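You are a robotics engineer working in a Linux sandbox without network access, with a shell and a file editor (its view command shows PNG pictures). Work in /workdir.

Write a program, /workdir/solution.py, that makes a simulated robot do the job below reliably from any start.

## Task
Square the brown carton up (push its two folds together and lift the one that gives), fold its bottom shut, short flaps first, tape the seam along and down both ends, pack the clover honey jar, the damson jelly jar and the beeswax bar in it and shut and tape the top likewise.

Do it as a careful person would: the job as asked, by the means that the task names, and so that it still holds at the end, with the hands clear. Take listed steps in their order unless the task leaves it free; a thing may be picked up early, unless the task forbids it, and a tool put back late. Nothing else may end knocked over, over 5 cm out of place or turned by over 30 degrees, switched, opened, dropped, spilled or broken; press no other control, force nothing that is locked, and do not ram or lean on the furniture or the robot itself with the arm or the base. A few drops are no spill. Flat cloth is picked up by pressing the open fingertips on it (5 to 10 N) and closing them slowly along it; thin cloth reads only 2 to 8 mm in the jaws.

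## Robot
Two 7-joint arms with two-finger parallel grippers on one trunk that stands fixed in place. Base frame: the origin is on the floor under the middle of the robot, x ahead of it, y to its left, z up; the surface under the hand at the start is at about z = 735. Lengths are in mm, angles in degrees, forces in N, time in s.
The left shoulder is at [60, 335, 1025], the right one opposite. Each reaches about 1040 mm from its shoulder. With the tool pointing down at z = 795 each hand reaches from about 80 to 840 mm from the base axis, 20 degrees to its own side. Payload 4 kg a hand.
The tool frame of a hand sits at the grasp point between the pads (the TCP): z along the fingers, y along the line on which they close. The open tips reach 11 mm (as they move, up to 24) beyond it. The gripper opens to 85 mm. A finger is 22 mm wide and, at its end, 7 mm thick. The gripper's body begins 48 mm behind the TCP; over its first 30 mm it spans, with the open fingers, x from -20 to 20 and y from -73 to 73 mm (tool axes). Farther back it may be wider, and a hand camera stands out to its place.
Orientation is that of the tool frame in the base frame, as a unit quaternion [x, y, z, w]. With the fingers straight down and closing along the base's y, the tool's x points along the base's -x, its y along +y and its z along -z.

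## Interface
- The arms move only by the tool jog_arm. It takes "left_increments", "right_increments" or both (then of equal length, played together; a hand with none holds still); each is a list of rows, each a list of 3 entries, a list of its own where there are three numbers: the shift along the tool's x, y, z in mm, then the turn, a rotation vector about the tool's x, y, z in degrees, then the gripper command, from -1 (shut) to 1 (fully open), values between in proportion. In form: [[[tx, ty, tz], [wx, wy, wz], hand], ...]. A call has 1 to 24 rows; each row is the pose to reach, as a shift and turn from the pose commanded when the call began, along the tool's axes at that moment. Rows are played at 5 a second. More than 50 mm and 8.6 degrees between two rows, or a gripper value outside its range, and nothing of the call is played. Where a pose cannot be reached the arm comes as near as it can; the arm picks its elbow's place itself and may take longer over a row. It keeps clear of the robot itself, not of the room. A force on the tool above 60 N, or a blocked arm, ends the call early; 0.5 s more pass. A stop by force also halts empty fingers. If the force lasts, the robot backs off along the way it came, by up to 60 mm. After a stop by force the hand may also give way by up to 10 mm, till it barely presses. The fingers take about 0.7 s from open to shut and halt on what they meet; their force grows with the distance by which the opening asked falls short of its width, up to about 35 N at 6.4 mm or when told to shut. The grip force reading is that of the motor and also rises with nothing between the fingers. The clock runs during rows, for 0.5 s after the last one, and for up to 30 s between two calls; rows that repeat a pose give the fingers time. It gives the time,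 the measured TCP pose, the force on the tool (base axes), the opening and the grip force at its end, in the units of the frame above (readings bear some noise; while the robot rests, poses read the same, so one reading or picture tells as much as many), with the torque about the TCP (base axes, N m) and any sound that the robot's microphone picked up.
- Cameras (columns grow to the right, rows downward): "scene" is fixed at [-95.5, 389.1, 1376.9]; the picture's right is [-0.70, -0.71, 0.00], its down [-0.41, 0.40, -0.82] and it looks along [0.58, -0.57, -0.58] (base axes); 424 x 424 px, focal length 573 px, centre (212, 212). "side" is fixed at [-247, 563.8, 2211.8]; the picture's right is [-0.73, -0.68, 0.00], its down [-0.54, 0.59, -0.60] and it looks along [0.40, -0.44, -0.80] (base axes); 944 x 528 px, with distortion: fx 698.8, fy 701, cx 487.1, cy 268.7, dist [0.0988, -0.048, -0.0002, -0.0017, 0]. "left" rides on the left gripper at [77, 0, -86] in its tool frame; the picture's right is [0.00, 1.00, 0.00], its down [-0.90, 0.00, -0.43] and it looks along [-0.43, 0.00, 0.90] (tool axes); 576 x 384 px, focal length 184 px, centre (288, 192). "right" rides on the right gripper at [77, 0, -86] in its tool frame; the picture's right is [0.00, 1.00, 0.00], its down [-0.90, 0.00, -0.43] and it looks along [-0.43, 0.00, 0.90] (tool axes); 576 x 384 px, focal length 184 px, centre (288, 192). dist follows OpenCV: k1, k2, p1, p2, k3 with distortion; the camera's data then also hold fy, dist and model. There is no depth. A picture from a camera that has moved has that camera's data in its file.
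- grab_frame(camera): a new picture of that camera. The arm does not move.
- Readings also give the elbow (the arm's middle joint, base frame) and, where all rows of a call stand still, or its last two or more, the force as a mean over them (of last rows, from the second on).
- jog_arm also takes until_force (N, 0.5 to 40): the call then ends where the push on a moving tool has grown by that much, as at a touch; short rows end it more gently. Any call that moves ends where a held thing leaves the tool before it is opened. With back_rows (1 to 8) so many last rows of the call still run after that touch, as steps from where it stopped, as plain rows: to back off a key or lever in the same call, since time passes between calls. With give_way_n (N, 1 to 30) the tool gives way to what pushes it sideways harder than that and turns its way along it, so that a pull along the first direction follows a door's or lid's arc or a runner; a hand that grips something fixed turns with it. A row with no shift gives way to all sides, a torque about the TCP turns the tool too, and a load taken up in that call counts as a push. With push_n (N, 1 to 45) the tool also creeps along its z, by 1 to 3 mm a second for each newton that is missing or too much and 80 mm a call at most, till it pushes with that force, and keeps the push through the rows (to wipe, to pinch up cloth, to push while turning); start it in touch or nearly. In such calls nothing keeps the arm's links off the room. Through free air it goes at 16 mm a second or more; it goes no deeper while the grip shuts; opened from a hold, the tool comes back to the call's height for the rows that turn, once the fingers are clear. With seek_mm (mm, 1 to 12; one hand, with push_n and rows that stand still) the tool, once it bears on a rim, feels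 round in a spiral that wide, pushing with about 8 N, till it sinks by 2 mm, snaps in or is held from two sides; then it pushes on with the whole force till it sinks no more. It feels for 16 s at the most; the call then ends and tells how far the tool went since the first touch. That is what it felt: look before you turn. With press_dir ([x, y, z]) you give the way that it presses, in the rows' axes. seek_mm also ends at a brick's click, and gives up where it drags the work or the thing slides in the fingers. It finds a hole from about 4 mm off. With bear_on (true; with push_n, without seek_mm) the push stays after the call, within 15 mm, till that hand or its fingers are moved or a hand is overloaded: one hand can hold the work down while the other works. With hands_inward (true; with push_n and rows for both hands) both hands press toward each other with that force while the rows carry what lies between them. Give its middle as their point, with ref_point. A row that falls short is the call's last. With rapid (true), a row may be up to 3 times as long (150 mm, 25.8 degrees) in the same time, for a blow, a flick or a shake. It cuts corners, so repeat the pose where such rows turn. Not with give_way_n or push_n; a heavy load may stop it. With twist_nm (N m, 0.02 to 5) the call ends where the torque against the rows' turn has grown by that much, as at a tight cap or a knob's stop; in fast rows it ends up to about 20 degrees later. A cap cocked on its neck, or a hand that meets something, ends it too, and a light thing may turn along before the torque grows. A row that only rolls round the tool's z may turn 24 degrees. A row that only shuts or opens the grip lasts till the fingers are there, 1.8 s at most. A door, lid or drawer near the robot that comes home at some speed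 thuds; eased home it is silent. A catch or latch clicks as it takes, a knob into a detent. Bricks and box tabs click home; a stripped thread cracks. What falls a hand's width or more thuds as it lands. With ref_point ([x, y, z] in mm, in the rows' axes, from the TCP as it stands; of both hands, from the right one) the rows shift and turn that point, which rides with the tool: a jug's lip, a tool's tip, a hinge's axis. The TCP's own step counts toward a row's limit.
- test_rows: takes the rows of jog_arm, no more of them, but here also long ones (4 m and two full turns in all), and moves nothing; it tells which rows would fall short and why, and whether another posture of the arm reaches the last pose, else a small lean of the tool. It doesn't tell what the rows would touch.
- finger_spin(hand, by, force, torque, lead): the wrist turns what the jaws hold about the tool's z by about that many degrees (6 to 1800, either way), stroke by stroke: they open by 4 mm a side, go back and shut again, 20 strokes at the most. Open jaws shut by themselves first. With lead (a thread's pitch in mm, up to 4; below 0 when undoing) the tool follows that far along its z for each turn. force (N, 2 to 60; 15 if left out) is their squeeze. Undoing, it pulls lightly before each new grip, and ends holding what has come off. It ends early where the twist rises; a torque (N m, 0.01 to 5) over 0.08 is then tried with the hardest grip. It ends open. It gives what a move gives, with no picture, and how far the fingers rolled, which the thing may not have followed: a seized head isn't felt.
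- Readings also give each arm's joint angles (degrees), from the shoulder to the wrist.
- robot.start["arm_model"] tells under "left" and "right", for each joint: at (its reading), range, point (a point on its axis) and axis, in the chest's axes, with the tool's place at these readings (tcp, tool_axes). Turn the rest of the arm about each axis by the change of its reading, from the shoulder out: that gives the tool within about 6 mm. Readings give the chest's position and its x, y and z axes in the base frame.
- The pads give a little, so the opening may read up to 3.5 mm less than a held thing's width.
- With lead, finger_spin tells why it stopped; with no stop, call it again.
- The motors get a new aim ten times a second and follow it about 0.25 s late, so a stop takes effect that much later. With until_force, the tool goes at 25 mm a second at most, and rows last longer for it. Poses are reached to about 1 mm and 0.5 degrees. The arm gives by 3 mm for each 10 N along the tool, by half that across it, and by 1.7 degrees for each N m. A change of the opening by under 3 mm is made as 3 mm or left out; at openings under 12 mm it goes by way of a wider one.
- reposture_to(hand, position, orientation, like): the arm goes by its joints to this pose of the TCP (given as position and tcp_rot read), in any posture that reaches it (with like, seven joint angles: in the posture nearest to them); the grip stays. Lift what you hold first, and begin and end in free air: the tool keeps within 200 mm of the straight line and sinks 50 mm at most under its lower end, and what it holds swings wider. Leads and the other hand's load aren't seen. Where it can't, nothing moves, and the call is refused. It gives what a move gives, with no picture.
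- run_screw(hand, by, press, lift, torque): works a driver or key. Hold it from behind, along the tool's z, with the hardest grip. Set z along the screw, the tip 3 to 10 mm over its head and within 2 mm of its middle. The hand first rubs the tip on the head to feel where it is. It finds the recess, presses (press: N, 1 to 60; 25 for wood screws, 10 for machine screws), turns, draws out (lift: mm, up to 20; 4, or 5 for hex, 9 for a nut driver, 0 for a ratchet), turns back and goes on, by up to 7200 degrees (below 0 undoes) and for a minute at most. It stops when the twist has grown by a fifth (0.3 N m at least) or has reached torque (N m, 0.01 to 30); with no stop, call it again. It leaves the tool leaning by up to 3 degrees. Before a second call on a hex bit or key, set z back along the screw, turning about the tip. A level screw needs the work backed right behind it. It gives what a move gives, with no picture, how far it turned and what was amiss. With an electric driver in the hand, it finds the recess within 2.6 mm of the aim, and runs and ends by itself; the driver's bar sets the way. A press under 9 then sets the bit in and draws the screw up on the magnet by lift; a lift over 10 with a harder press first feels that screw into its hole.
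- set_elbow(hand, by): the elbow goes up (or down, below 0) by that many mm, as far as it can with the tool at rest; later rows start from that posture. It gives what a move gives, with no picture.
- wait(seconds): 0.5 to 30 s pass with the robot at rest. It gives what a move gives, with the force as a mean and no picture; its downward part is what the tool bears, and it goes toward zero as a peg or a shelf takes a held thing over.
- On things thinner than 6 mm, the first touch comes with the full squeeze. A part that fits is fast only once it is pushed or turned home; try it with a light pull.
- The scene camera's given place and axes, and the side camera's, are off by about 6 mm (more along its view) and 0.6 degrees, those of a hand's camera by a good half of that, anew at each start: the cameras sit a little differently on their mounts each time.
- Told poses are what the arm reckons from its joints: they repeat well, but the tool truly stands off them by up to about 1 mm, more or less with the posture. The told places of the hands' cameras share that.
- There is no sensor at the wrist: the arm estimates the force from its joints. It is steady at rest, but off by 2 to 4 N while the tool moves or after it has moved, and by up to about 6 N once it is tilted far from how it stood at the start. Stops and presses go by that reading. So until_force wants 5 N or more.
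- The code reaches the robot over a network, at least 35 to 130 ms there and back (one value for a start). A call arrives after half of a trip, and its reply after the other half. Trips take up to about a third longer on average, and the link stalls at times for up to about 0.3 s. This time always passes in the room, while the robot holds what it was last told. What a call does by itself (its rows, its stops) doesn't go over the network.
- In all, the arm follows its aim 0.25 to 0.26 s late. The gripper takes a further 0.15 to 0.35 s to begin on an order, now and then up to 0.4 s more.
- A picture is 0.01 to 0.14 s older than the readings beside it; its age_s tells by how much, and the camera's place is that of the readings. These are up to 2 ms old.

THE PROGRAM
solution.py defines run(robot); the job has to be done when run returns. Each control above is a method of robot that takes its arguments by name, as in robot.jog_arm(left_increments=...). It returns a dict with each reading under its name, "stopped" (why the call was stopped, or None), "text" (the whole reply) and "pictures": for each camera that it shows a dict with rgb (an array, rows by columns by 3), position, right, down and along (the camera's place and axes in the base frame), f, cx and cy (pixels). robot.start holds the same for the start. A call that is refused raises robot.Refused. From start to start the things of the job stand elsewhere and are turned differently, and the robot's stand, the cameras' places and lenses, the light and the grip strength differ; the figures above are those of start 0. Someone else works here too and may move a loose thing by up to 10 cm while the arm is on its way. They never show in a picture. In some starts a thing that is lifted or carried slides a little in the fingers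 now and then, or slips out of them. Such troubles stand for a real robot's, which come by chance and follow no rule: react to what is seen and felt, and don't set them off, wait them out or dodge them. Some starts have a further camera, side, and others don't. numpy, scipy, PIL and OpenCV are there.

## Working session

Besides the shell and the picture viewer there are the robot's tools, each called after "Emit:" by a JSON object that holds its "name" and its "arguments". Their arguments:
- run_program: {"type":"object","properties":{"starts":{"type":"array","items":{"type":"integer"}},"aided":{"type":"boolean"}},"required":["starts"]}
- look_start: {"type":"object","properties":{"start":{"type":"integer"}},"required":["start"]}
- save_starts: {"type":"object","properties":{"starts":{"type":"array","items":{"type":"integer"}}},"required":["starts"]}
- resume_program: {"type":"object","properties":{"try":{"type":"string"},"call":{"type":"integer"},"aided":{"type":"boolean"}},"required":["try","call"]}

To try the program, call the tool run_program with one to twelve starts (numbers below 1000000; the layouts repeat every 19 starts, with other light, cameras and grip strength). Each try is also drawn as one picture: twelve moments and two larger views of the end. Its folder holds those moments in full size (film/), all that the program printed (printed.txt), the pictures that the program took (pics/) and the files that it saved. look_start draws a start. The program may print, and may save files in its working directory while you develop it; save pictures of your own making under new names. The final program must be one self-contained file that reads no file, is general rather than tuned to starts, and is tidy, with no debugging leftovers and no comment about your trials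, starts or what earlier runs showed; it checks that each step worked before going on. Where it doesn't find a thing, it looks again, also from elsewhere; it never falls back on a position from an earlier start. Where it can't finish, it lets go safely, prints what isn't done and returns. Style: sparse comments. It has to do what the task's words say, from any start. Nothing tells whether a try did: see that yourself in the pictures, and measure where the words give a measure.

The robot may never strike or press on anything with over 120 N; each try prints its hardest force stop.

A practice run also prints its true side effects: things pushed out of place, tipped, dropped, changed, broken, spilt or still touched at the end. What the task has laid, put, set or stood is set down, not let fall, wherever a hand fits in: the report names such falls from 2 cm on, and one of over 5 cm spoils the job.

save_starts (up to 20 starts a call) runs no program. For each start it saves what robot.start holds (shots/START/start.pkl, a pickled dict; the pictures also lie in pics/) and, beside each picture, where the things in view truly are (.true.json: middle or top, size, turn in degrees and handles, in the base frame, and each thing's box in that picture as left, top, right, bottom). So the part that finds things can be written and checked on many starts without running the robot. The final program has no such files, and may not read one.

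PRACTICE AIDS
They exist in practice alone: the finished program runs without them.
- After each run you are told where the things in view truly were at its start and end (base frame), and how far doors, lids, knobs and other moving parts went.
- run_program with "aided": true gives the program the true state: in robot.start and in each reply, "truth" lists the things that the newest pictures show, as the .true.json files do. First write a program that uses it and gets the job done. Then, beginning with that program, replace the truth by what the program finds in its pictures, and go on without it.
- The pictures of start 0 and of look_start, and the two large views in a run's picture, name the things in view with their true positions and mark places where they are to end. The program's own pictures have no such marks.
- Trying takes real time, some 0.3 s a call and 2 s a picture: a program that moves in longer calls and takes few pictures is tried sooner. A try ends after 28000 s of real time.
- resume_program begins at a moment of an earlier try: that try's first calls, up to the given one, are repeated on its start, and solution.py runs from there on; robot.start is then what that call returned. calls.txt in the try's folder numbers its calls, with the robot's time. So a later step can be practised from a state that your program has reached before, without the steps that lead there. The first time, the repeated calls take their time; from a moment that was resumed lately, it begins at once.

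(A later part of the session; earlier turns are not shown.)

View /workdir/v/a.png

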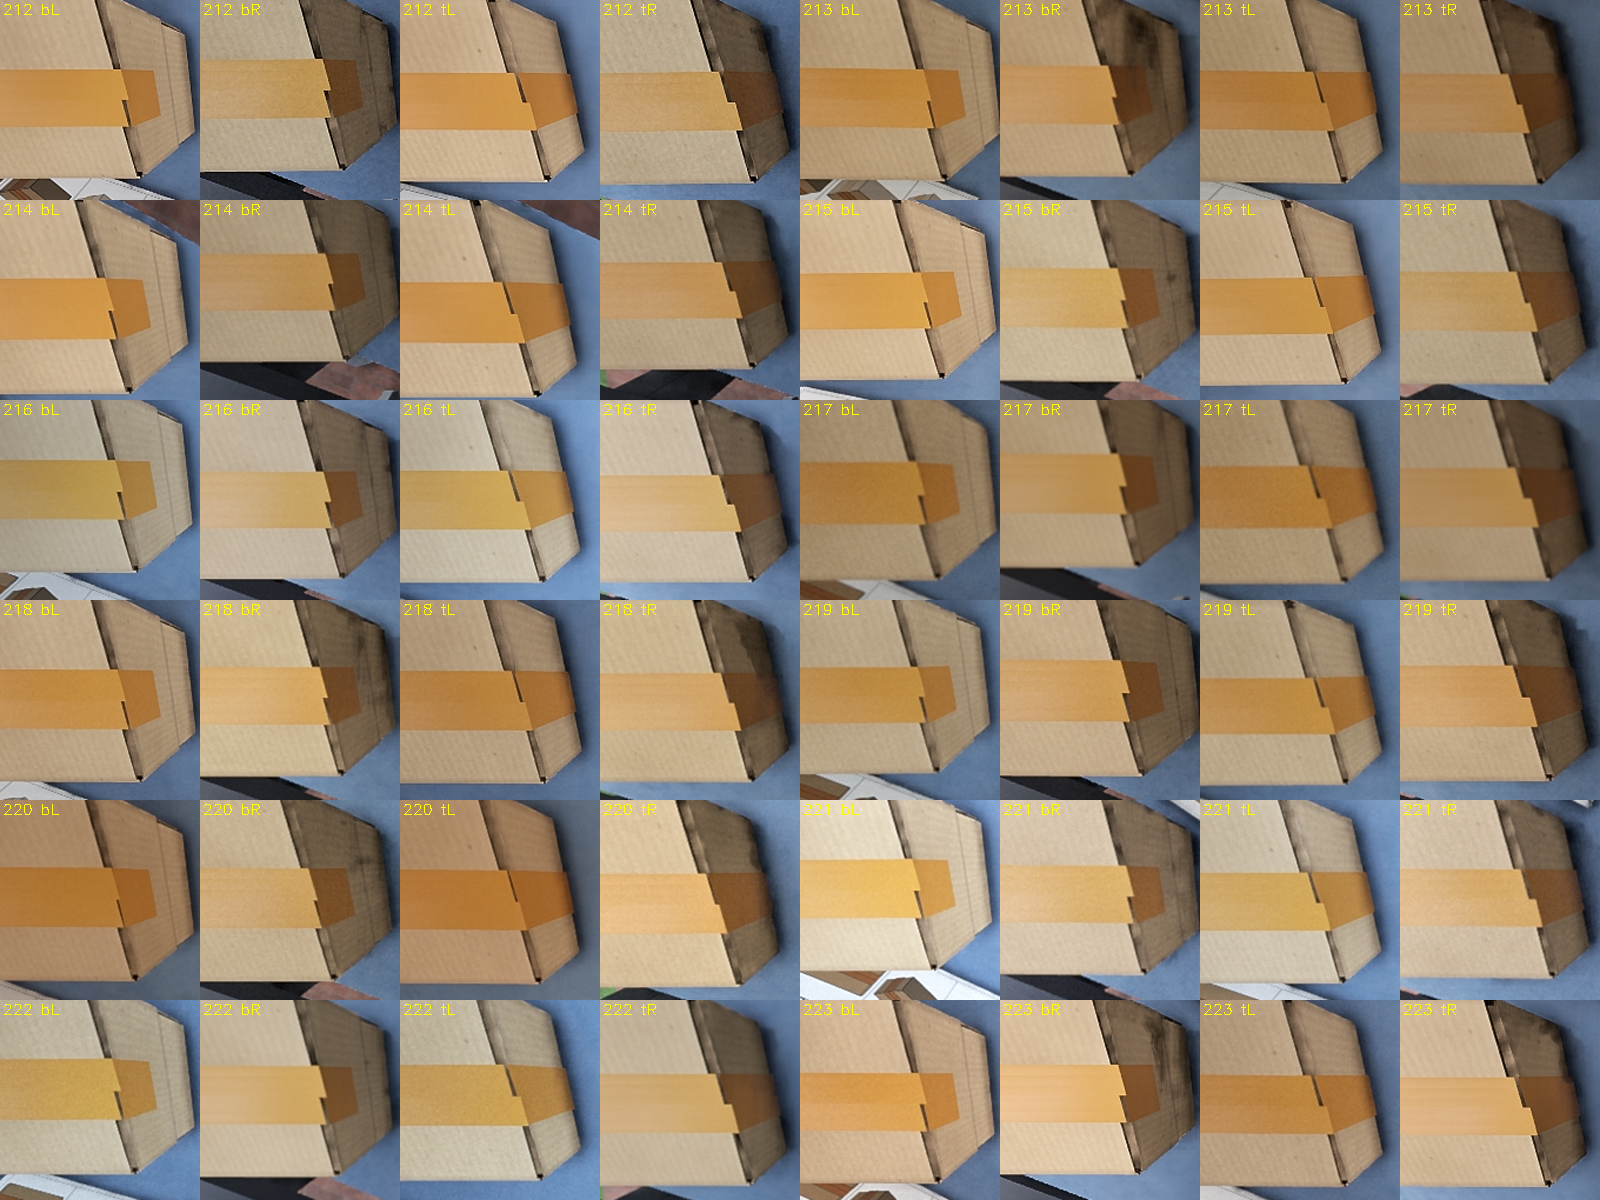

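View /workdir/v/b.png

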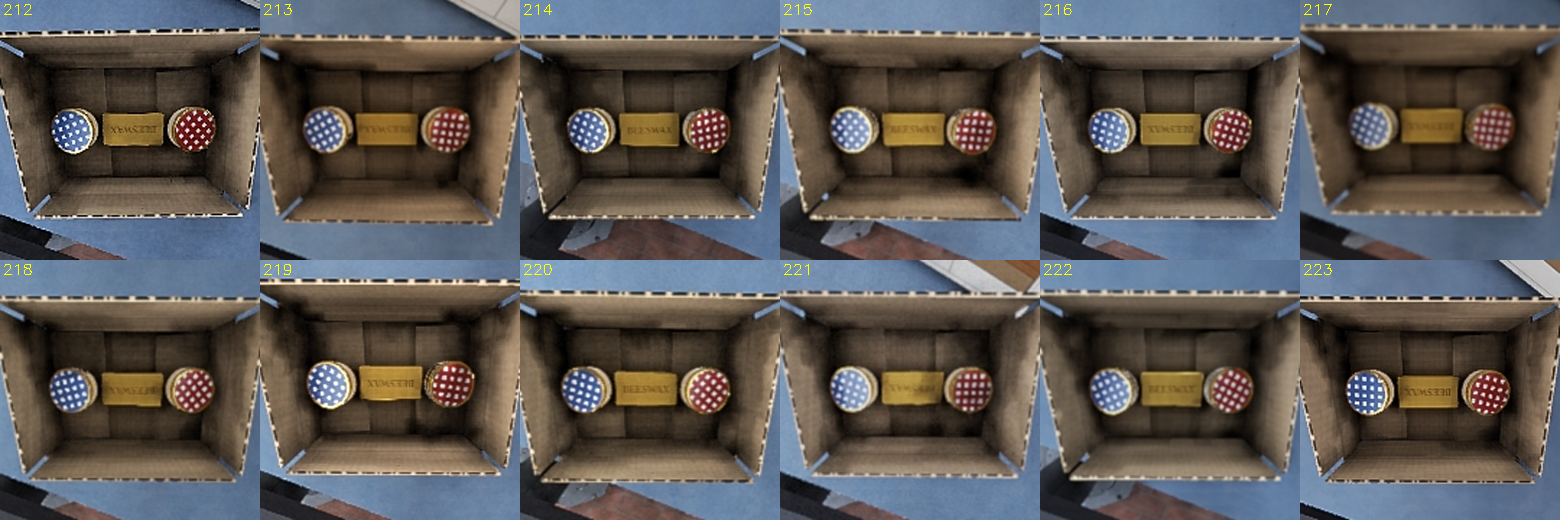

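```bash
cd /workdir/dev; cat hook_topple.py; for d in ../runs/069* ../runs/070*; do echo $d; cut -c1-200 $d/printed.txt; done
```

```text
def drops(self):
    hands = self.hands
    self.persist('find', self.survey)
    self.make_room()
    seed = int(abs(self.robot.start['left_position'][0]) * 10)
    def seen(name):
        t = truth(self.robot.grab_frame(camera='scene')).get(name) or truth(self.robot.grab_frame(camera=LEFT)).get(name)
        return t and (t['centre'], t.get('yaw'), t.get('tilt'))
    for j, name in enumerate(JARS * 2):
        try:
            self.park(); self.make_room()
            _, pose = self.take(name, lambda frame: self.bench.grasp(name, frame)[0])
            hands.shift(LEFT, Z * 12, step=5)
            hands.shift(LEFT, Z * 45, step=25)
            hands.go(LEFT, Pose(R=rot(pose.R[:, 1], (55 if name == CLOVER else -55)) @ pose.R))
            hands.attempt({LEFT: [Pose(gap=60.)] * 8}); self.held = None
            hands.wait(3); self.recovered()
            print(name[:6], 'dropped', seen(name))
            try: f = self.locate(name, 90)
            except Trouble as t:
                print('   retry', t); self.hands.dbg('trouble', True); self.recovered(); f = self.locate(name, 90)
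            print('   then', seen(name), round(f.x), round(f.y))
        except Trouble as t:
            print('stop at', name, t); self.hands.dbg('trouble', True); self.recovered(); print('   now', seen(name))
Job.run = drops
../runs/069_start15
clover dropped ([513.0, 134.0, 762.0], 161.0, 90)
stop at clover honey jar the clover honey jar was not found
   now ([349.0, 105.0, 768.0], -115.0, 180)
stop at damson jelly jar the clover honey jar was not found
   now ([444.0, 205.0, 768.0], -12.0, 0)
stop at clover honey jar the clover honey jar was not found
   now ([349.0, 105.0, 768.0], -115.0, 180)
stop at damson jelly jar the clover honey jar was not found
   now ([444.0, 205.0, 768.0], -12.0, 0)
real 404
../runs/069_start3
clover dropped ([377.0, 251.0, 762.0], -165.0, 90)
   then ([363.0, 206.0, 768.0], 13.0, 0) 365 209
damson dropped ([470.0, 97.0, 762.0], 14.0, 90)
   then ([482.0, 104.0, 768.0], -45.0, 0) 483 105
clover dropped ([376.0, 242.0, 762.0], 18.0, 90)
   then ([380.0, 205.0, 768.0], 170.0, 0) 383 207
damson dropped ([492.0, 89.0, 762.0], 19.0, 90)
stop at damson jelly jar the left hand is out of reach
   now ([492.0, 89.0, 762.0], 19.0, 90)
real 741
../runs/069_start8
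clover dropped ([438.0, 181.0, 762.0], 14.0, 90)
   then ([441.0, 181.0, 768.0], 152.0, 0) 440 183
damson dropped ([627.0, 201.0, 762.0], -161.0, 90)
stop at damson jelly jar stopped in row 11 (left hand): the held thing left the tool; the commanded pose is now the measured one
   now ([610.0, 195.0, 762.0], -176.0, 90)
clover dropped ([431.0, 197.0, 762.0], -160.0, 90)
   then ([441.0, 181.0, 768.0], -60.0, 0) 440 182
damson dropped ([590.0, 168.0, 762.0], -160.0, 90)
stop at damson jelly jar the left hand is out of reach
   now ([590.0, 168.0, 762.0], -160.0, 90)
real 792
../runs/069_start9
clover dropped ([528.0, 251.0, 762.0], 21.0, 90)
stop at clover honey jar the left hand is out of reach
   now ([528.0, 251.0, 762.0], 21.0, 90)
damson dropped ([461.0, 120.0, 762.0], -5.0, 90)
   then ([460.0, 103.0, 768.0], 62.0, 0) 460 103
clover dropped ([373.0, 254.0, 762.0], -162.0, 90)
   then ([340.0, 104.0, 768.0], 48.0, 0) 340 103
damson dropped ([481.0, 105.0, 762.0], 1.0, 90)
   then ([502.0, 104.0, 768.0], 60.0, 0) 502 103
real 1064
../runs/070_start1
clover dropped ([507.0, 178.0, 762.0], 17.0, 90)
   then ([560.0, 182.0, 768.0], 134.0, 0) 561 182
damson dropped ([464.0, 255.0, 762.0], 19.0, 90)
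   then ([479.0, 283.0, 768.0], 44.0, 0) 482 285
clover dropped ([551.0, 196.0, 762.0], -161.0, 90)
   then ([589.0, 182.0, 768.0], -97.0, 0) 591 182
damson dropped ([485.0, 268.0, 762.0], 19.0, 90)
   then ([501.0, 283.0, 768.0], 25.0, 0) 503 284
real 825
../runs/070_start12
clover dropped ([301.0, 317.0, 762.0], -160.0, 90)
   retry the left hand is out of reach
stop at clover honey jar the left hand is out of reach
   now ([301.0, 317.0, 762.0], -159.0, 90)
damson dropped ([419.0, 225.0, 762.0], 9.0, 90)
   then ([378.0, 204.0, 768.0], -80.0, 0) 378 204
clover dropped ([492.0, 358.0, 762.0], 17.0, 90)
   then ([495.0, 345.0, 768.0], 118.0, 0) 496 346
damson dropped ([406.0, 222.0, 762.0], -158.0, 90)
   then ([375.0, 205.0, 768.0], -98.0, 0) 375 206
real 1089
../runs/070_start17
clover dropped ([407.0, 232.0, 762.0], -163.0, 90)
   then ([402.0, 224.0, 768.0], 63.0, 0) 403 225
damson dropped ([503.0, 103.0, 762.0], 16.0, 90)
   then ([562.0, 122.0, 768.0], 43.0, 0) 563 124
clover dropped ([392.0, 241.0, 762.0], 20.0, 90)
   then ([400.0, 223.0, 768.0], -153.0, 0) 402 225
damson dropped ([567.0, 108.0, 762.0], 16.0, 90)
   then ([560.0, 124.0, 768.0], 26.0, 0) 561 126
real 771
../runs/070_start2
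clover dropped ([330.0, 288.0, 762.0], 20.0, 90)
   then ([526.0, 184.0, 768.0], 147.0, 0) 526 185
damson dropped ([398.0, 138.0, 762.0], -4.0, 90)
   then ([402.0, 144.0, 768.0], 45.0, 0) 401 146
clover dropped ([529.0, 203.0, 762.0], -170.0, 90)
   then ([520.0, 183.0, 768.0], -27.0, 0) 521 185
damson dropped ([390.0, 140.0, 762.0], 144.0, 90)
   then ([379.0, 144.0, 768.0], 94.0, 0) 380 145
real 845
../runs/070_start8
clover dropped ([437.0, 181.0, 762.0], 15.0, 90)
   then ([401.0, 181.0, 768.0], 154.0, 0) 400 180
damson dropped ([631.0, 201.0, 762.0], -160.0, 90)
   retry stopped in row 8 (left hand): the held thing left the tool; the commanded pose is now the measured one
   then ([639.0, 206.0, 762.0], -164.0, 90) 639 199
clover dropped ([392.0, 191.0, 762.0], -160.0, 90)
   then ([410.0, 181.0, 768.0], -77.0, 0) 409 182
damson dropped ([609.0, 152.0, 762.0], -158.0, 90)
   then ([602.0, 164.0, 768.0], 100.0, 0) 601 164
real 911
```

```bash
cd /workdir; cmp solution.py sol075.py && echo same; wc solution.py; ls dev; cat dev/res.sh; cat dev/hook_topple.py
```

```text
same
 1673  9912 80612 solution.py
bak048
core.py
core_old.py
crop.py
dbg.py
e1.py
e10.py
e11.py
e12.py
e13.py
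e14.py
e15.py
e16.py
e17.py
e18.py
e19.py
e2.py
e2b.py
e3.py
e3b.py
e4.py
e5.py
e6.py
e7.py
e8.py
e9.py
ex.py
final.py
fz.py
fz2.py
fz3.py
fz4.py
hands.py
hook.py
hook_dropjob.py
hook_drops.py
hook_inhand.py
hook_shuffle.py
hook_topple.py
hook_yaw.py
job.py
job_old.py
kin.py
kinlib.py
lg.sh
lib0.py
lint.py
mk.sh
mont.py
mounts.pkl
packs.py
plan.py
r1.py
r2.py
r3.py
r4.py
r5.py
r6.py
r7.py
res.sh
s1.py
see.py
sm.sh
sub.py
t1.py
t10.py
t11.py
t12.py
t2.py
t3.py
t4.py
t5.py
t6.py
t7.py
t8.py
t9.py
tapes.py
tl.sh
u0.py
u1.py
u2.py
u3.py
u3b.py
u4.py
u5.py
u6.py
u7.py
u8.py
u9.py
vt.py
w1.py
w2.py
w3.py
w4.py
w5.py
w6.py
w7.py
x1.py
x10.py
x2.py
x3.py
x4.py
x5.py
x6.py
x7.py
x8.py
x9.py
y1.py
y2.py
y3.py
y4.py
y5.py
y6.py
z1.py
z2.py
z3.py
z4.py
z5.py
z6.py
#!/bin/bash
# res.sh RUN STEP STOP : build for resuming
cd /workdir/dev; ./mk.sh core.py see.py plan.py hands.py job.py dbg.py
if [ -n "$1" ]; then sed -i "s/^RESUME, STOP = .*/RESUME, STOP = ('$1*', $2), ${3:-None}/" ../solution.py; grep -h "STEP.*#$2\]" ../runs/$1*/log.txt; fi


def drops(self):
    hands = self.hands
    self.persist('find', self.survey)
    self.make_room()
    seed = int(abs(self.robot.start['left_position'][0]) * 10)
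    def seen(name):
        t = truth(self.robot.grab_frame(camera='scene')).get(name) or truth(self.robot.grab_frame(camera=LEFT)).get(name)
        return t and (t['centre'], t.get('yaw'), t.get('tilt'))
    for j, name in enumerate(JARS * 2):
        try:
            self.park(); self.make_room()
            _, pose = self.take(name, lambda frame: self.bench.grasp(name, frame)[0])
            hands.shift(LEFT, Z * 12, step=5)
            hands.shift(LEFT, Z * 45, step=25)
            hands.go(LEFT, Pose(R=rot(pose.R[:, 1], (55 if name == CLOVER else -55)) @ pose.R))
            hands.attempt({LEFT: [Pose(gap=60.)] * 8}); self.held = None
            hands.wait(3); self.recovered()
            print(name[:6], 'dropped', seen(name))
            try: f = self.locate(name, 90)
            except Trouble as t:
                print('   retry', t); self.hands.dbg('trouble', True); self.recovered(); f = self.locate(name, 90)
            print('   then', seen(name), round(f.x), round(f.y))
        except Trouble as t:
            print('stop at', name, t); self.hands.dbg('trouble', True); self.recovered(); print('   now', seen(name))
Job.run = drops
```

```bash
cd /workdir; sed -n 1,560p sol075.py
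```

```text
import math
from collections import namedtuple
from functools import partial
from itertools import islice, product

import cv2
import numpy as np
from scipy.optimize import least_squares
from scipy.spatial.distance import cdist
from scipy.spatial.transform import Rotation

X, Y, Z = np.eye(3)
LEFT, RIGHT = 'left', 'right'
HANDS = (LEFT, RIGHT)
SIDE = {LEFT: 1, RIGHT: -1}
DOWN = np.diag([-1., 1., -1.])
TABLE, TABLE_BEGINS = 735., 150.
SAFE = TABLE + 305
LOST = 'left the tool'


class Trouble(Exception):
    """A step did not go as it should."""


def sin(deg):
    return math.sin(math.radians(deg))


def cos(deg):
    return math.cos(math.radians(deg))


def norm(v):
    return float(np.linalg.norm(v))


def unit(v):
    return np.asarray(v, float) / norm(v)


def wrap(deg, period=360.):
    return (deg + period / 2) % period - period / 2


def heading(deg):
    return np.array([cos(deg), sin(deg), 0.])


def bearing(v):
    return math.degrees(math.atan2(v[1], v[0]))


def rot(axis, deg):
    return Rotation.from_rotvec(unit(axis) * math.radians(deg)).as_matrix()


def angle_between(Ra, Rb):
    return math.degrees(Rotation.from_matrix(Ra.T @ Rb).magnitude())


def tool(turn, lean=0., toward=0.):
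    """Fingers down, turned about the vertical, with the wrist leaning toward a bearing."""
    return rot(np.cross(Z, heading(toward)), lean) @ rot(Z, turn) @ DOWN


def swing_and_turn(R, side):
    """Splits an orientation into lean and turn, the turn taken within the wrist's range."""
    axis = np.cross(-Z, R[:, 2])
    swing = axis / max(norm(axis), 1e-9) * math.atan2(norm(axis), -R[2, 2])
    x = Rotation.from_rotvec(-swing).apply(R[:, 0])
    return swing, side * (wrap(side * bearing(-x) - 120) + 120)


def tip_length(gap):
    return 24.3 - 54 * (1 - math.sqrt(1 - ((gap / 2 - 5) / 57.15) ** 2))


class Pose:
    """A hand's place, orientation and opening; None keeps what was."""

    def __init__(self, p=None, R=None, gap=None):
        self.p = None if p is None else np.array(p, float)
        self.R, self.gap = R, gap

    def after(self, last):
        return Pose(*(b if a is None else a for a, b in zip((self.p, self.R, self.gap), (last.p, last.R, last.gap))))

    def shifted(self, by):
        return Pose(self.p + by, self.R, self.gap)

    def at_height(self, z):
        return self.shifted(Z * (z - self.p[2]))


def tip_at(point, R, gap=0.):
    return Pose(point - R[:, 2] * tip_length(gap), R, gap)


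def shoulder(h):
    return np.array([60., SIDE[h] * 335, 1025])


def strain(h, pose):
    """By how much a pose lies outside the arm's easy range, in mm and degrees; 0 inside it."""
    reach = pose.p - 309.5 * pose.R[:, 2] - shoulder(h)
    length, out = norm(reach), unit(reach)
    along = min((length ** 2 + 421 ** 2 - 314 ** 2) / (2 * length), 421)
    elbow = out * along + unit(Z - out * out[2]) * math.sqrt(421 ** 2 - along ** 2)
    bend = math.degrees(math.acos(np.clip(unit(reach - elbow) @ pose.R[:, 2], -1, 1)))
    return max(0., 290 - length, length - 705, bend - 108)


class Frame:
    """A place and yaw on the table: x points away from the robot, y to its left, z is the height.

    A carton's frame also has a skew, which turns the x axis alone, and the angles of its long upper flaps.
    """

    def __init__(self, x, y, yaw=0., skew=0., *folds):
        self.x, self.y, self.yaw, self.skew = float(x), float(y), float(yaw), float(skew)
        self.folds = folds or (0., 0.)
        self.R = np.column_stack([heading(yaw), heading(yaw + 90), Z])
        self.axes = np.array([heading(yaw + skew), heading(yaw + 90), Z])
        self.origin = np.array([x, y, 0.])

    def __call__(self, x, y, z=0.):
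        return self.place((x, y, z))

    def place(self, points):
        return self.origin + np.asarray(points) @ self.axes

    def local(self, points):
        return (np.asarray(points) - self.origin) @ self.R

    def tool(self, turn, lean=0., toward=0.):
        return tool(turn + self.yaw, lean, toward + self.yaw)

    def turned(self, by):
        return Frame(self.x, self.y, self.yaw + by, self.skew)

    def distance(self, other):
        return norm(self.origin - other.origin)

    def toward(self, other, k):
        return Frame(self.x + (other.x - self.x) * k, self.y + (other.y - self.y) * k,
                     self.yaw + (other.yaw - self.yaw) * k)


class Arms:
    """Moves the hands to poses in the base frame and keeps the last readings."""

    def __init__(self, robot):
        self.robot = robot
        self.reading = robot.start
        self.sounds, self.guessed = [], set(HANDS)
        self.aim = {h: Pose(self.position(h), self.orientation(h), min(85., self.gap(h))) for h in HANDS}

    def position(self, h):
        return np.array(self.reading[h + '_position'], float)

    def orientation(self, h):
        return Rotation.from_quat(self.reading[h + '_tcp_rot']).as_matrix()

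    def gap(self, h):
        return self.reading[h + '_finger_gap']

    def joints(self, h):
        return np.array(self.reading[h + '_joint angles'], float)

    def lag(self, h):
        """How far the hand is held off its aim."""
        return self.position(h) - self.aim[h].p

    def settle(self, h):
        """After a stop the aim is the pose that was reached, which the readings tell only roughly."""
        self.aim[h] = Pose(self.position(h), self.orientation(h), self.aim[h].gap)
        self.guessed.add(h)

    def note(self, reply):
        self.reading = reply
        for line in reply['text'].split('\n'):
            if line.startswith('heard:'):
                self.sounds += [word.strip() for word in line[6:].split(',')]

    def wait(self, seconds):
        self.note(self.robot.wait(seconds=seconds))

    def reposture(self, h, pose, joints):
        """Goes to a pose by the joints, after which the aim is known exactly again."""
        try:
            self.note(self.robot.reposture_to(hand=h, position=pose.p.tolist(), like=list(joints),
                                              orientation=Rotation.from_matrix(pose.R).as_quat().tolist()))
        except self.robot.Refused:
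            return
        if self.reading['stopped']:
            self.settle(h)
        else:
            self.aim[h] = Pose(pose.p, pose.R, self.aim[h].gap)
            self.guessed.discard(h)

    def lower_elbow(self, h, height):
        self.note(self.robot.set_elbow(hand=h, by=min(-50., height - self.reading[h + '_elbow'][2])))

    def row(self, h, pose):
        aim = self.aim[h]
        turn = np.degrees(Rotation.from_matrix(aim.R.T @ pose.R).as_rotvec())
        return [(aim.R.T @ (pose.p - aim.p)).tolist(), turn.tolist(), pose.gap / 42.5 - 1]

    def play(self, tracks, **options):
        """Plays equally long lists of poses; returns why it ended early, or None."""
        count = len(next(iter(tracks.values())))
        size = math.ceil(count / math.ceil(count / 24))
        for i in range(0, count, size):
            part = {h: track[i:i + size] for h, track in tracks.items()}
            rows = {h + '_increments': [self.row(h, pose) for pose in part[h]] for h in part}
            try:
                self.note(self.robot.jog_arm(**rows, **options))
            except self.robot.Refused as refusal:
                return str(refusal)
            self.aim.update({h: part[h][-1] for h in part})
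            if self.reading['stopped']:
                for h in HANDS:
                    self.settle(h)
                return self.reading['stopped']
            for h in part:
                off = norm(self.lag(h)) + 3 * angle_between(self.aim[h].R, self.orientation(h))
                if h + ' hand out of reach' in self.reading['text'] and off > 8:
                    self.settle(h)
                    return f'the {h} hand is out of reach'
        return None

    def tracks(self, ways, step, turn):
        """Rows through the given poses, the hands keeping time with each other."""
        last = {h: self.aim[h] for h in ways}
        tracks = {h: [] for h in ways}
        for i in range(max(map(len, ways.values()))):
            goal = {h: way[min(i, len(way) - 1)].after(last[h]) for h, way in ways.items()}
            ends, count = {}, 1
            for h in ways:
                (s0, t0), (s1, t1) = ends[h] = [swing_and_turn(q.R, SIDE[h]) for q in (last[h], goal[h])]
                if angle_between(last[h].R, goal[h].R) < 45:
                    t1 = t0 + wrap(t1 - t0)
                    ends[h][1] = s1, t1
                sweep = math.degrees(norm(s1 - s0)) + abs(t1 - t0)
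                count = max(count, math.ceil(norm(goal[h].p - last[h].p) / step), math.ceil(sweep / turn))
            for h in ways:
                (s0, t0), (s1, t1) = ends[h]
                for k in np.arange(1, count + 1) / count:
                    R = Rotation.from_rotvec(s0 + (s1 - s0) * k).as_matrix() @ tool(t0 + (t1 - t0) * k)
                    tracks[h].append(Pose(last[h].p + (goal[h].p - last[h].p) * k, R, goal[h].gap))
            last = goal
        return tracks

    def attempt(self, ways, step=35., turn=8., **options):
        return self.play(self.tracks(ways, step, turn), **options)

    def move(self, ways, letting_go=False, **options):
        stopped = self.attempt(ways, **options)
        for _ in range(2 * letting_go):
            if stopped and LOST in stopped:
                stopped = self.attempt({h: way[-1:] for h, way in ways.items()}, **options)
        if stopped:
            raise Trouble(stopped)

    def go(self, h, *way, **options):
        self.move({h: way}, **options)

    def both(self, pose, *args, **options):
        """Both hands go through pose(hand, *a) for each a."""
        self.move({h: [pose(h, *a) for a in args] for h in HANDS}, **options)

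    def shift(self, h, by, **options):
        self.go(h, self.aim[h].shifted(by), **options)

    def rise(self, height, hands=HANDS, **options):
        ways = {h: [self.aim[h].at_height(height)] for h in hands if self.aim[h].p[2] < height - 1}
        if ways:
            self.move(ways, **options)

    def touch(self, h, by, force=6.):
        """Moves on until the hand meets something; tells whether it did."""
        return bool(self.attempt({h: [self.aim[h].shifted(by)]}, step=3., until_force=force))

    def grip(self, gaps):
        self.move({h: [Pose(gap=gap)] * 6 for h, gap in gaps.items()})


# The carton, measured from the middle of its walls.
HALF_LENGTH, HALF_WIDTH, CARD = 110., 75., 3.5
SHORT_HINGE, LONG_HINGE, LONG_FLAP = 47., 50.5, 77.
END, FLANK, RIM = HALF_LENGTH + CARD, HALF_WIDTH + CARD, LONG_HINGE + LONG_FLAP
LID = LONG_HINGE + CARD / 2
ON_FLAPS, ON_SIDE, UPRIGHT = TABLE + 126.5, TABLE + FLANK, TABLE + 52.5
FLAT_END, SLOT = HALF_LENGTH + HALF_WIDTH, HALF_LENGTH - HALF_WIDTH

# The tape gun: x from handle to roller, y toward the roll.
ROLL, ROLL_RADIUS = (36.1, 9.6), 54.4
ROLLER, ROLLER_RADIUS = (141., -51.3), 13.
TAIL = 56.

CLOVER, DAMSON, BAR = 'clover honey jar', 'damson jelly jar', 'beeswax bar'
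FLAT, CARTON, GUN, FALLEN = 'flat carton', 'carton', 'tape gun', 'fallen jar'
JARS, GOODS = (CLOVER, DAMSON), (CLOVER, DAMSON, BAR)
WARMTH, REDNESS, YELLOWNESS, ROSINESS = np.array([(1, 0, -1), (1, 0, 0), (.5, .5, -1), (1.5, -1, -.5)], np.float32)


def rectangle(x0, x1, y0, y1):
    return np.array([(x0, y0), (x1, y0), (x1, y1), (x0, y1)], float)


def circle(x, y, radius):
    return np.array([(x + radius * cos(a), y + radius * sin(a)) for a in range(0, 360, 15)])


def prism(polygon, *heights):
    return np.vstack([np.column_stack([polygon, np.full(len(polygon), z)]) for z in heights])


class Shape:
    """Convex parts, each an outline with a top and perhaps a foot, and the colour in which their edges show."""
    folds, give = (0.,), .01

    def __init__(self, colour, period, *parts, skews=(0.,)):
        self.colour, self.period, self.skews = colour, period, skews
        self.outlines = [part[0] for part in parts]
        self.top = parts[0][1]
        self.parts = [prism(*part) for part in parts]
        self.radius = max(np.linalg.norm(outline, axis=1).max() for outline in self.outlines)

    def at(self, frame):
        return [frame.place(part) for part in self.parts]

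    def border(self, frame, step=8.):
        """Points along the outline of the top, and the inward normals there."""
        points, inward = [], []
        for outline in self.outlines:
            corners = frame.place(prism(outline, self.top))
            for a, b in zip(corners, np.roll(corners, -1, axis=0)):
                shares = np.linspace(0, 1, 2 * math.ceil(norm(b - a) / step) + 1)[1::2]
                points += [a + k * (b - a) for k in shares]
                inward += [unit((a[1] - b[1], b[0] - a[0]))] * len(shares)
        return np.array(points), np.array(inward)


class Folded(Shape):
    """The carton with its upper short flaps folded in, and the long ones at the frame's angles."""
    folds, give = range(36, 91, 6), 2.

    def __init__(self, height):
        super().__init__(WARMTH, 180, (rectangle(-FLANK, FLANK, -END, END), height + LID))
        self.hinge = height + LONG_HINGE
        flanks = prism(rectangle(-FLANK, FLANK, -HALF_LENGTH, HALF_LENGTH), self.hinge + 1)
        ends = prism(rectangle(-HALF_WIDTH, HALF_WIDTH, -END, END), height + SHORT_HINGE, TABLE + 2)
        self.parts = [np.vstack([flanks, ends])]

    def at(self, frame):
        flaps = [[(side * (HALF_WIDTH + CARD * cos(a) - r * sin(a)), y, self.hinge + CARD * sin(a) + r * cos(a))
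                  for r in (12, LONG_FLAP) for y in (-108, 108)] for side, a in zip((-1, 1), frame.folds)]
        return [frame.place(part) for part in self.parts + flaps]


class Sprung(Shape):
    """The carton lying on a long wall, sprung back to the frame's first angle."""

    def __init__(self, angle):
        (right, top), (left, _) = self.section(angle)[2:]
        super().__init__(WARMTH, 360, (rectangle(-127, 127, right, left), TABLE + top))
        self.folds = (angle,)

    @staticmethod
    def section(angle):
        y, z = 2 * HALF_WIDTH * cos(angle), 2 * HALF_WIDTH * sin(angle) + 7
        return [(FLAT_END + 1, 4), (-SLOT, 2), (1 - SLOT - y, z), (FLAT_END - y, z)]

    def at(self, frame):
        return [frame.place([(x, y, TABLE + z) for x in (-127, 127) for y, z in self.section(frame.folds[0])])]


class OnEdge(Shape):
    """The tape gun standing on its roll, nose down by a pitch; the origin is under the hub, which faces positive y."""

    def __init__(self, pitch):
        super().__init__(WARMTH, 360, (circle(0, 0, ROLL_RADIUS), TABLE + 2 * ROLL_RADIUS))
        self.folds = (pitch,)

        def stood(outline, *depths):
            return (prism(outline, *depths) - (*ROLL, 0)) @ (rot(Y, pitch) @ rot(X, -90)).T + Z * (TABLE + ROLL_RADIUS)
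        self.parts = [stood(circle(*ROLL, ROLL_RADIUS), -24, 27), stood(HANDLE, -13.6, 14.5),
                      stood(circle(*ROLLER, ROLLER_RADIUS), -24, 27)]
        self.red = stood([(x, -17) for x in range(-145, -30, 16)], 0)
        self.warm = stood([*circle(*ROLL, 42)[::4], ROLLER], 0)


class Lying(Shape):
    """A jar on its side, with the lid at positive x."""

    def __init__(self):
        super().__init__(ROSINESS, 180, (rectangle(-33, 33, -27, 27), TABLE + 27))
        upright = np.vstack([prism(circle(0, 0, 27), -32, 14), prism(circle(0, 0, 25), 32)])
        self.parts = [upright @ rot(Y, 90).T + Z * self.top]


def carton(top, **options):
    return Shape(WARMTH, 180, (rectangle(-FLANK, FLANK, -END, END), top, TABLE + 2), **options)


HANDLE = rectangle(-152.8, -23.6, -28.1, -6.5)
SHEET = Shape(WARMTH, 180, (rectangle(-127, 127, -FLAT_END, FLAT_END), TABLE + 11))
SHAPES = {
    FLAT: Shape(WARMTH, 360, (rectangle(-127.7, 127.7, -183, SLOT), TABLE + 14, TABLE + 11),
                (rectangle(-126.1, 126.1, SLOT, 183.4), TABLE + 9, TABLE + 3),
                (rectangle(-50, 50, -184.3, 187.1), TABLE + 9, TABLE + 3)),
    GUN: Shape(WARMTH, 360, (circle(*ROLL, ROLL_RADIUS), TABLE + 56, TABLE + 5), (HANDLE, TABLE + 43.5, TABLE + 15.4)),
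    BAR: Shape(YELLOWNESS, 180, (rectangle(-42.5, 42.5, -21.2, 21.2), TABLE + 25, TABLE + 1)),
    FALLEN: Lying(), **dict.fromkeys(JARS, Shape(REDNESS, 1, (circle(0, 0, 26.9), TABLE + 67)))}
SPRUNG = [Sprung(angle) for angle in (12, 20, 28, 36, 44)]
ON_EDGE = [OnEdge(48.5), OnEdge(-20.)]
TUBE = carton(ON_FLAPS + RIM - 2, skews=(0., -12., -24., -36., -48., 12.))
OPEN_BOX = carton(UPRIGHT + RIM - 2)
ON_ITS_SIDE = Shape(WARMTH, 360, (rectangle(-LONG_HINGE, LID, 3 - END, 3 + END), ON_SIDE + FLANK, TABLE + 2),
                    (rectangle(1 - RIM, -LONG_HINGE, 3 - HALF_LENGTH, 3 + HALF_LENGTH), ON_SIDE + FLANK))
BOTTOM_UP, SHUT_BOX = Folded(ON_FLAPS), Folded(UPRIGHT)


Edges = namedtuple('Edges', 'weights normals pixels seen whole')


class View:
    """A hand camera's picture; mount is how far that camera sits off its told place (mm and degrees)."""
    FINGERS = np.array([(0, 384), (60, 290), (150, 250), (198, 216), (232, 216), (226, 262), (212, 300), (236, 318)])

    def __init__(self, picture, mount, gap=85.):
        self.rgb = np.asarray(picture['rgb'], np.float32)
        self.place = np.array(picture['position'], float)
        self.axes = np.array([picture[k] for k in ('right', 'down', 'along')], float)
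        self.f, self.centre = picture['f'], np.array([picture['cx'], picture['cy']]) - .5
        self.mount = mount
        self.clear = np.zeros(self.rgb.shape[:2], np.float32)
        self.clear[3:-3, 3:-3] = 1
        half = self.FINGERS if gap > 78 else self.FINGERS[:4]
        hand = np.vstack([half, (half * (-1, 1) + (2 * self.centre[0], 0))[::-1]])
        cv2.fillPoly(self.clear, [hand.astype(np.int32)], 0)

    def project(self, points):
        p = (points - self.place) @ self.axes.T - self.mount[:3]
        p = p + np.cross(p, np.radians(self.mount[3:]))
        return self.centre + self.f * p[..., :2] / np.maximum(p[..., 2:], 1.)

    @staticmethod
    def sample(image, pixels):
        flat = pixels.astype(np.float32).reshape(len(pixels), -1, 2)
        return cv2.remap(image, flat, None, cv2.INTER_LINEAR).reshape(pixels.shape[:-1] + image.shape[2:])

    def colours(self, points):
        pixels = self.project(points)
        return self.sample(self.rgb, pixels)[self.sample(self.clear, pixels) > .99]

    def table(self):
        """Which pixels have the table's blue."""
        red, green, blue = cv2.split(cv2.GaussianBlur(self.rgb, (0, 0), .8))
        tint = (blue - red) / (blue + red + 20)
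        usual = np.median(tint[(tint > .07) & (self.clear > 0)])
        return ((tint > .55 * usual) & (blue > green) & (green > red)).astype(np.float32) * self.clear

    def plain(self):
        """Which pixels are neither hidden nor washed out."""
        return (self.rgb.min(axis=2) < 200) * self.clear

    def red(self):
        red, green, blue = cv2.split(self.rgb)
        return (red - green > 22 + 2 * np.maximum(green - blue, 0)) * self.clear

    def warm(self):
        red, green, blue = cv2.split(self.rgb)
        return ((red - blue > 25) & (green > blue)) * self.clear

    def hub(self):
        """Where the picture shows the red hub of a gun that the hand holds."""
        count, _, sizes, middles = cv2.connectedComponentsWithStats(np.uint8(self.red()[30:200, 150:330]))
        return middles[max(range(1, count), key=lambda k: sizes[k, cv2.CC_STAT_AREA], default=0)]

    def silhouette(self, parts):
        """Points on the outline of convex parts, as weights on their corners, with outward normals."""
        corners = self.project(np.vstack(parts)).astype(np.float32)
        first = np.cumsum([0] + [len(part) for part in parts])
        hulls = [a + cv2.convexHull(corners[a:b], returnPoints=False)[:, 0] for a, b in zip(first, first[1:])]
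        weights, normals = [], []
        for hull in hulls:
            for i, j in zip(hull, np.roll(hull, -1)):
                edge = corners[j] - corners[i]
                count = min(60, round(norm(edge) / 3))
                for k in (np.arange(count) + .5) / max(count, 1):
                    pixel = (corners[i] + k * edge).tolist()
                    others = (corners[other] for other in hulls if other is not hull)
                    if all(cv2.pointPolygonTest(other, pixel, True) < -1.5 for other in others):
                        weights.append(np.bincount([i, j], [1 - k, k], len(corners)))
                        normals.append(unit((edge[1], -edge[0])))
        return np.reshape(weights, (-1, len(corners))), np.reshape(normals, (-1, 2))

    def edges(self, parts, colour, reach):
        """Looks across the outline for the place where the colour ends."""
        weights, normals = self.silhouette(parts)
        pixels = self.project(weights @ np.vstack(parts))
        seen = self.sample(self.clear, pixels) > .99 if len(pixels) else np.zeros(0, bool)
        weights, normals, pixels = weights[seen], normals[seen], pixels[seen]
        if not seen.any():
            return Edges(weights, normals, pixels, 0, len(seen))
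        steps = np.arange(-reach - 1, reach + 1.1, .25)
        image = cv2.GaussianBlur(self.rgb @ colour, (0, 0), .7)
        profile = self.sample(image, pixels[:, None] + steps[:, None] * normals[:, None])
        fall, steps = profile[:, :-6] - profile[:, 6:], steps[3:-3]
        best = np.argmax(fall * np.exp(-(steps / (2 * reach)) ** 2), axis=1)
        strength = fall[np.arange(len(fall)), best]
        share = np.maximum(fall - .6 * strength[:, None], 0) * (abs(steps - steps[best][:, None]) < 1.6) + 1e-9
        found = (strength > 7) & (best > 0) & (best < len(steps) - 1)
        pixels = pixels + normals * (share @ steps / share.sum(axis=1))[:, None]
        return Edges(weights[found], normals[found], pixels[found], seen.sum(), len(seen))


def fit(views, things, reaches=(5, 3, 2), mounts=()):
    """Fits things, each a shape and its rough frame, to the edges in the views; also the mounts, if given.

    Each frame that is returned tells which share of its outline was seen, and which share of that fits.
    """
    prior = np.concatenate([(f.x, f.y, f.yaw, f.skew, *f.folds) for _, f in things] + [np.zeros(6 * len(mounts))])
    spread = np.concatenate([(30, 30, 10, 15 if len(shape.skews) > 1 else shape.give, 10, 10)
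                             for shape, _ in things] + [(2, 2, 8, .25, .25, .25)] * len(mounts))
    split = 6 * len(things)
    numbers = np.concatenate([prior[:split], *mounts])

    def unpack(numbers):
        for mount, values in zip(mounts, numbers[split:].reshape(-1, 6)):
            mount[:] = values
        return [Frame(*values) for values in numbers[:split].reshape(-1, 6)]

    def misses(numbers):
        corners = [np.vstack(shape.at(frame)) for (shape, _), frame in zip(things, unpack(numbers))]
        return [np.concatenate([((view.project(edge.weights @ points) - edge.pixels) * edge.normals).sum(axis=1)
                                for view, edge in zip(views, row)]) for points, row in zip(corners, edges)]

    def errors(numbers):
        off, soft = np.concatenate(misses(numbers)), .2 * reach
        return np.r_[np.sign(off) * np.sqrt(np.log1p((off / soft) ** 2)) * soft, (numbers - prior) / spread * .6]
    for reach in reaches:
        edges = [[view.edges(shape.at(frame), shape.colour, reach) for view in views]
                 for (shape, _), frame in zip(things, unpack(numbers))]
        numbers = least_squares(errors, numbers, x_scale=spread, max_nfev=10).x
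    frames = unpack(numbers)
    for frame, off, row in zip(frames, misses(numbers), edges):
        seen = sum(edge.seen for edge in row)
        frame.seen = seen / max(1, sum(edge.whole for edge in row))
        frame.fits = (abs(off) < 1.5).sum() / max(1, seen)
    return frames


def search(views, shape, near, reach, yaws=None, count=1, cell=3.):
    """The likeliest places of a shape within reach of a frame, each with a score of up to 1."""
    margin = int(shape.radius * (1.25 if len(shape.skews) > 1 else 1) / cell) + 2
    span = int(reach / cell) + margin
```

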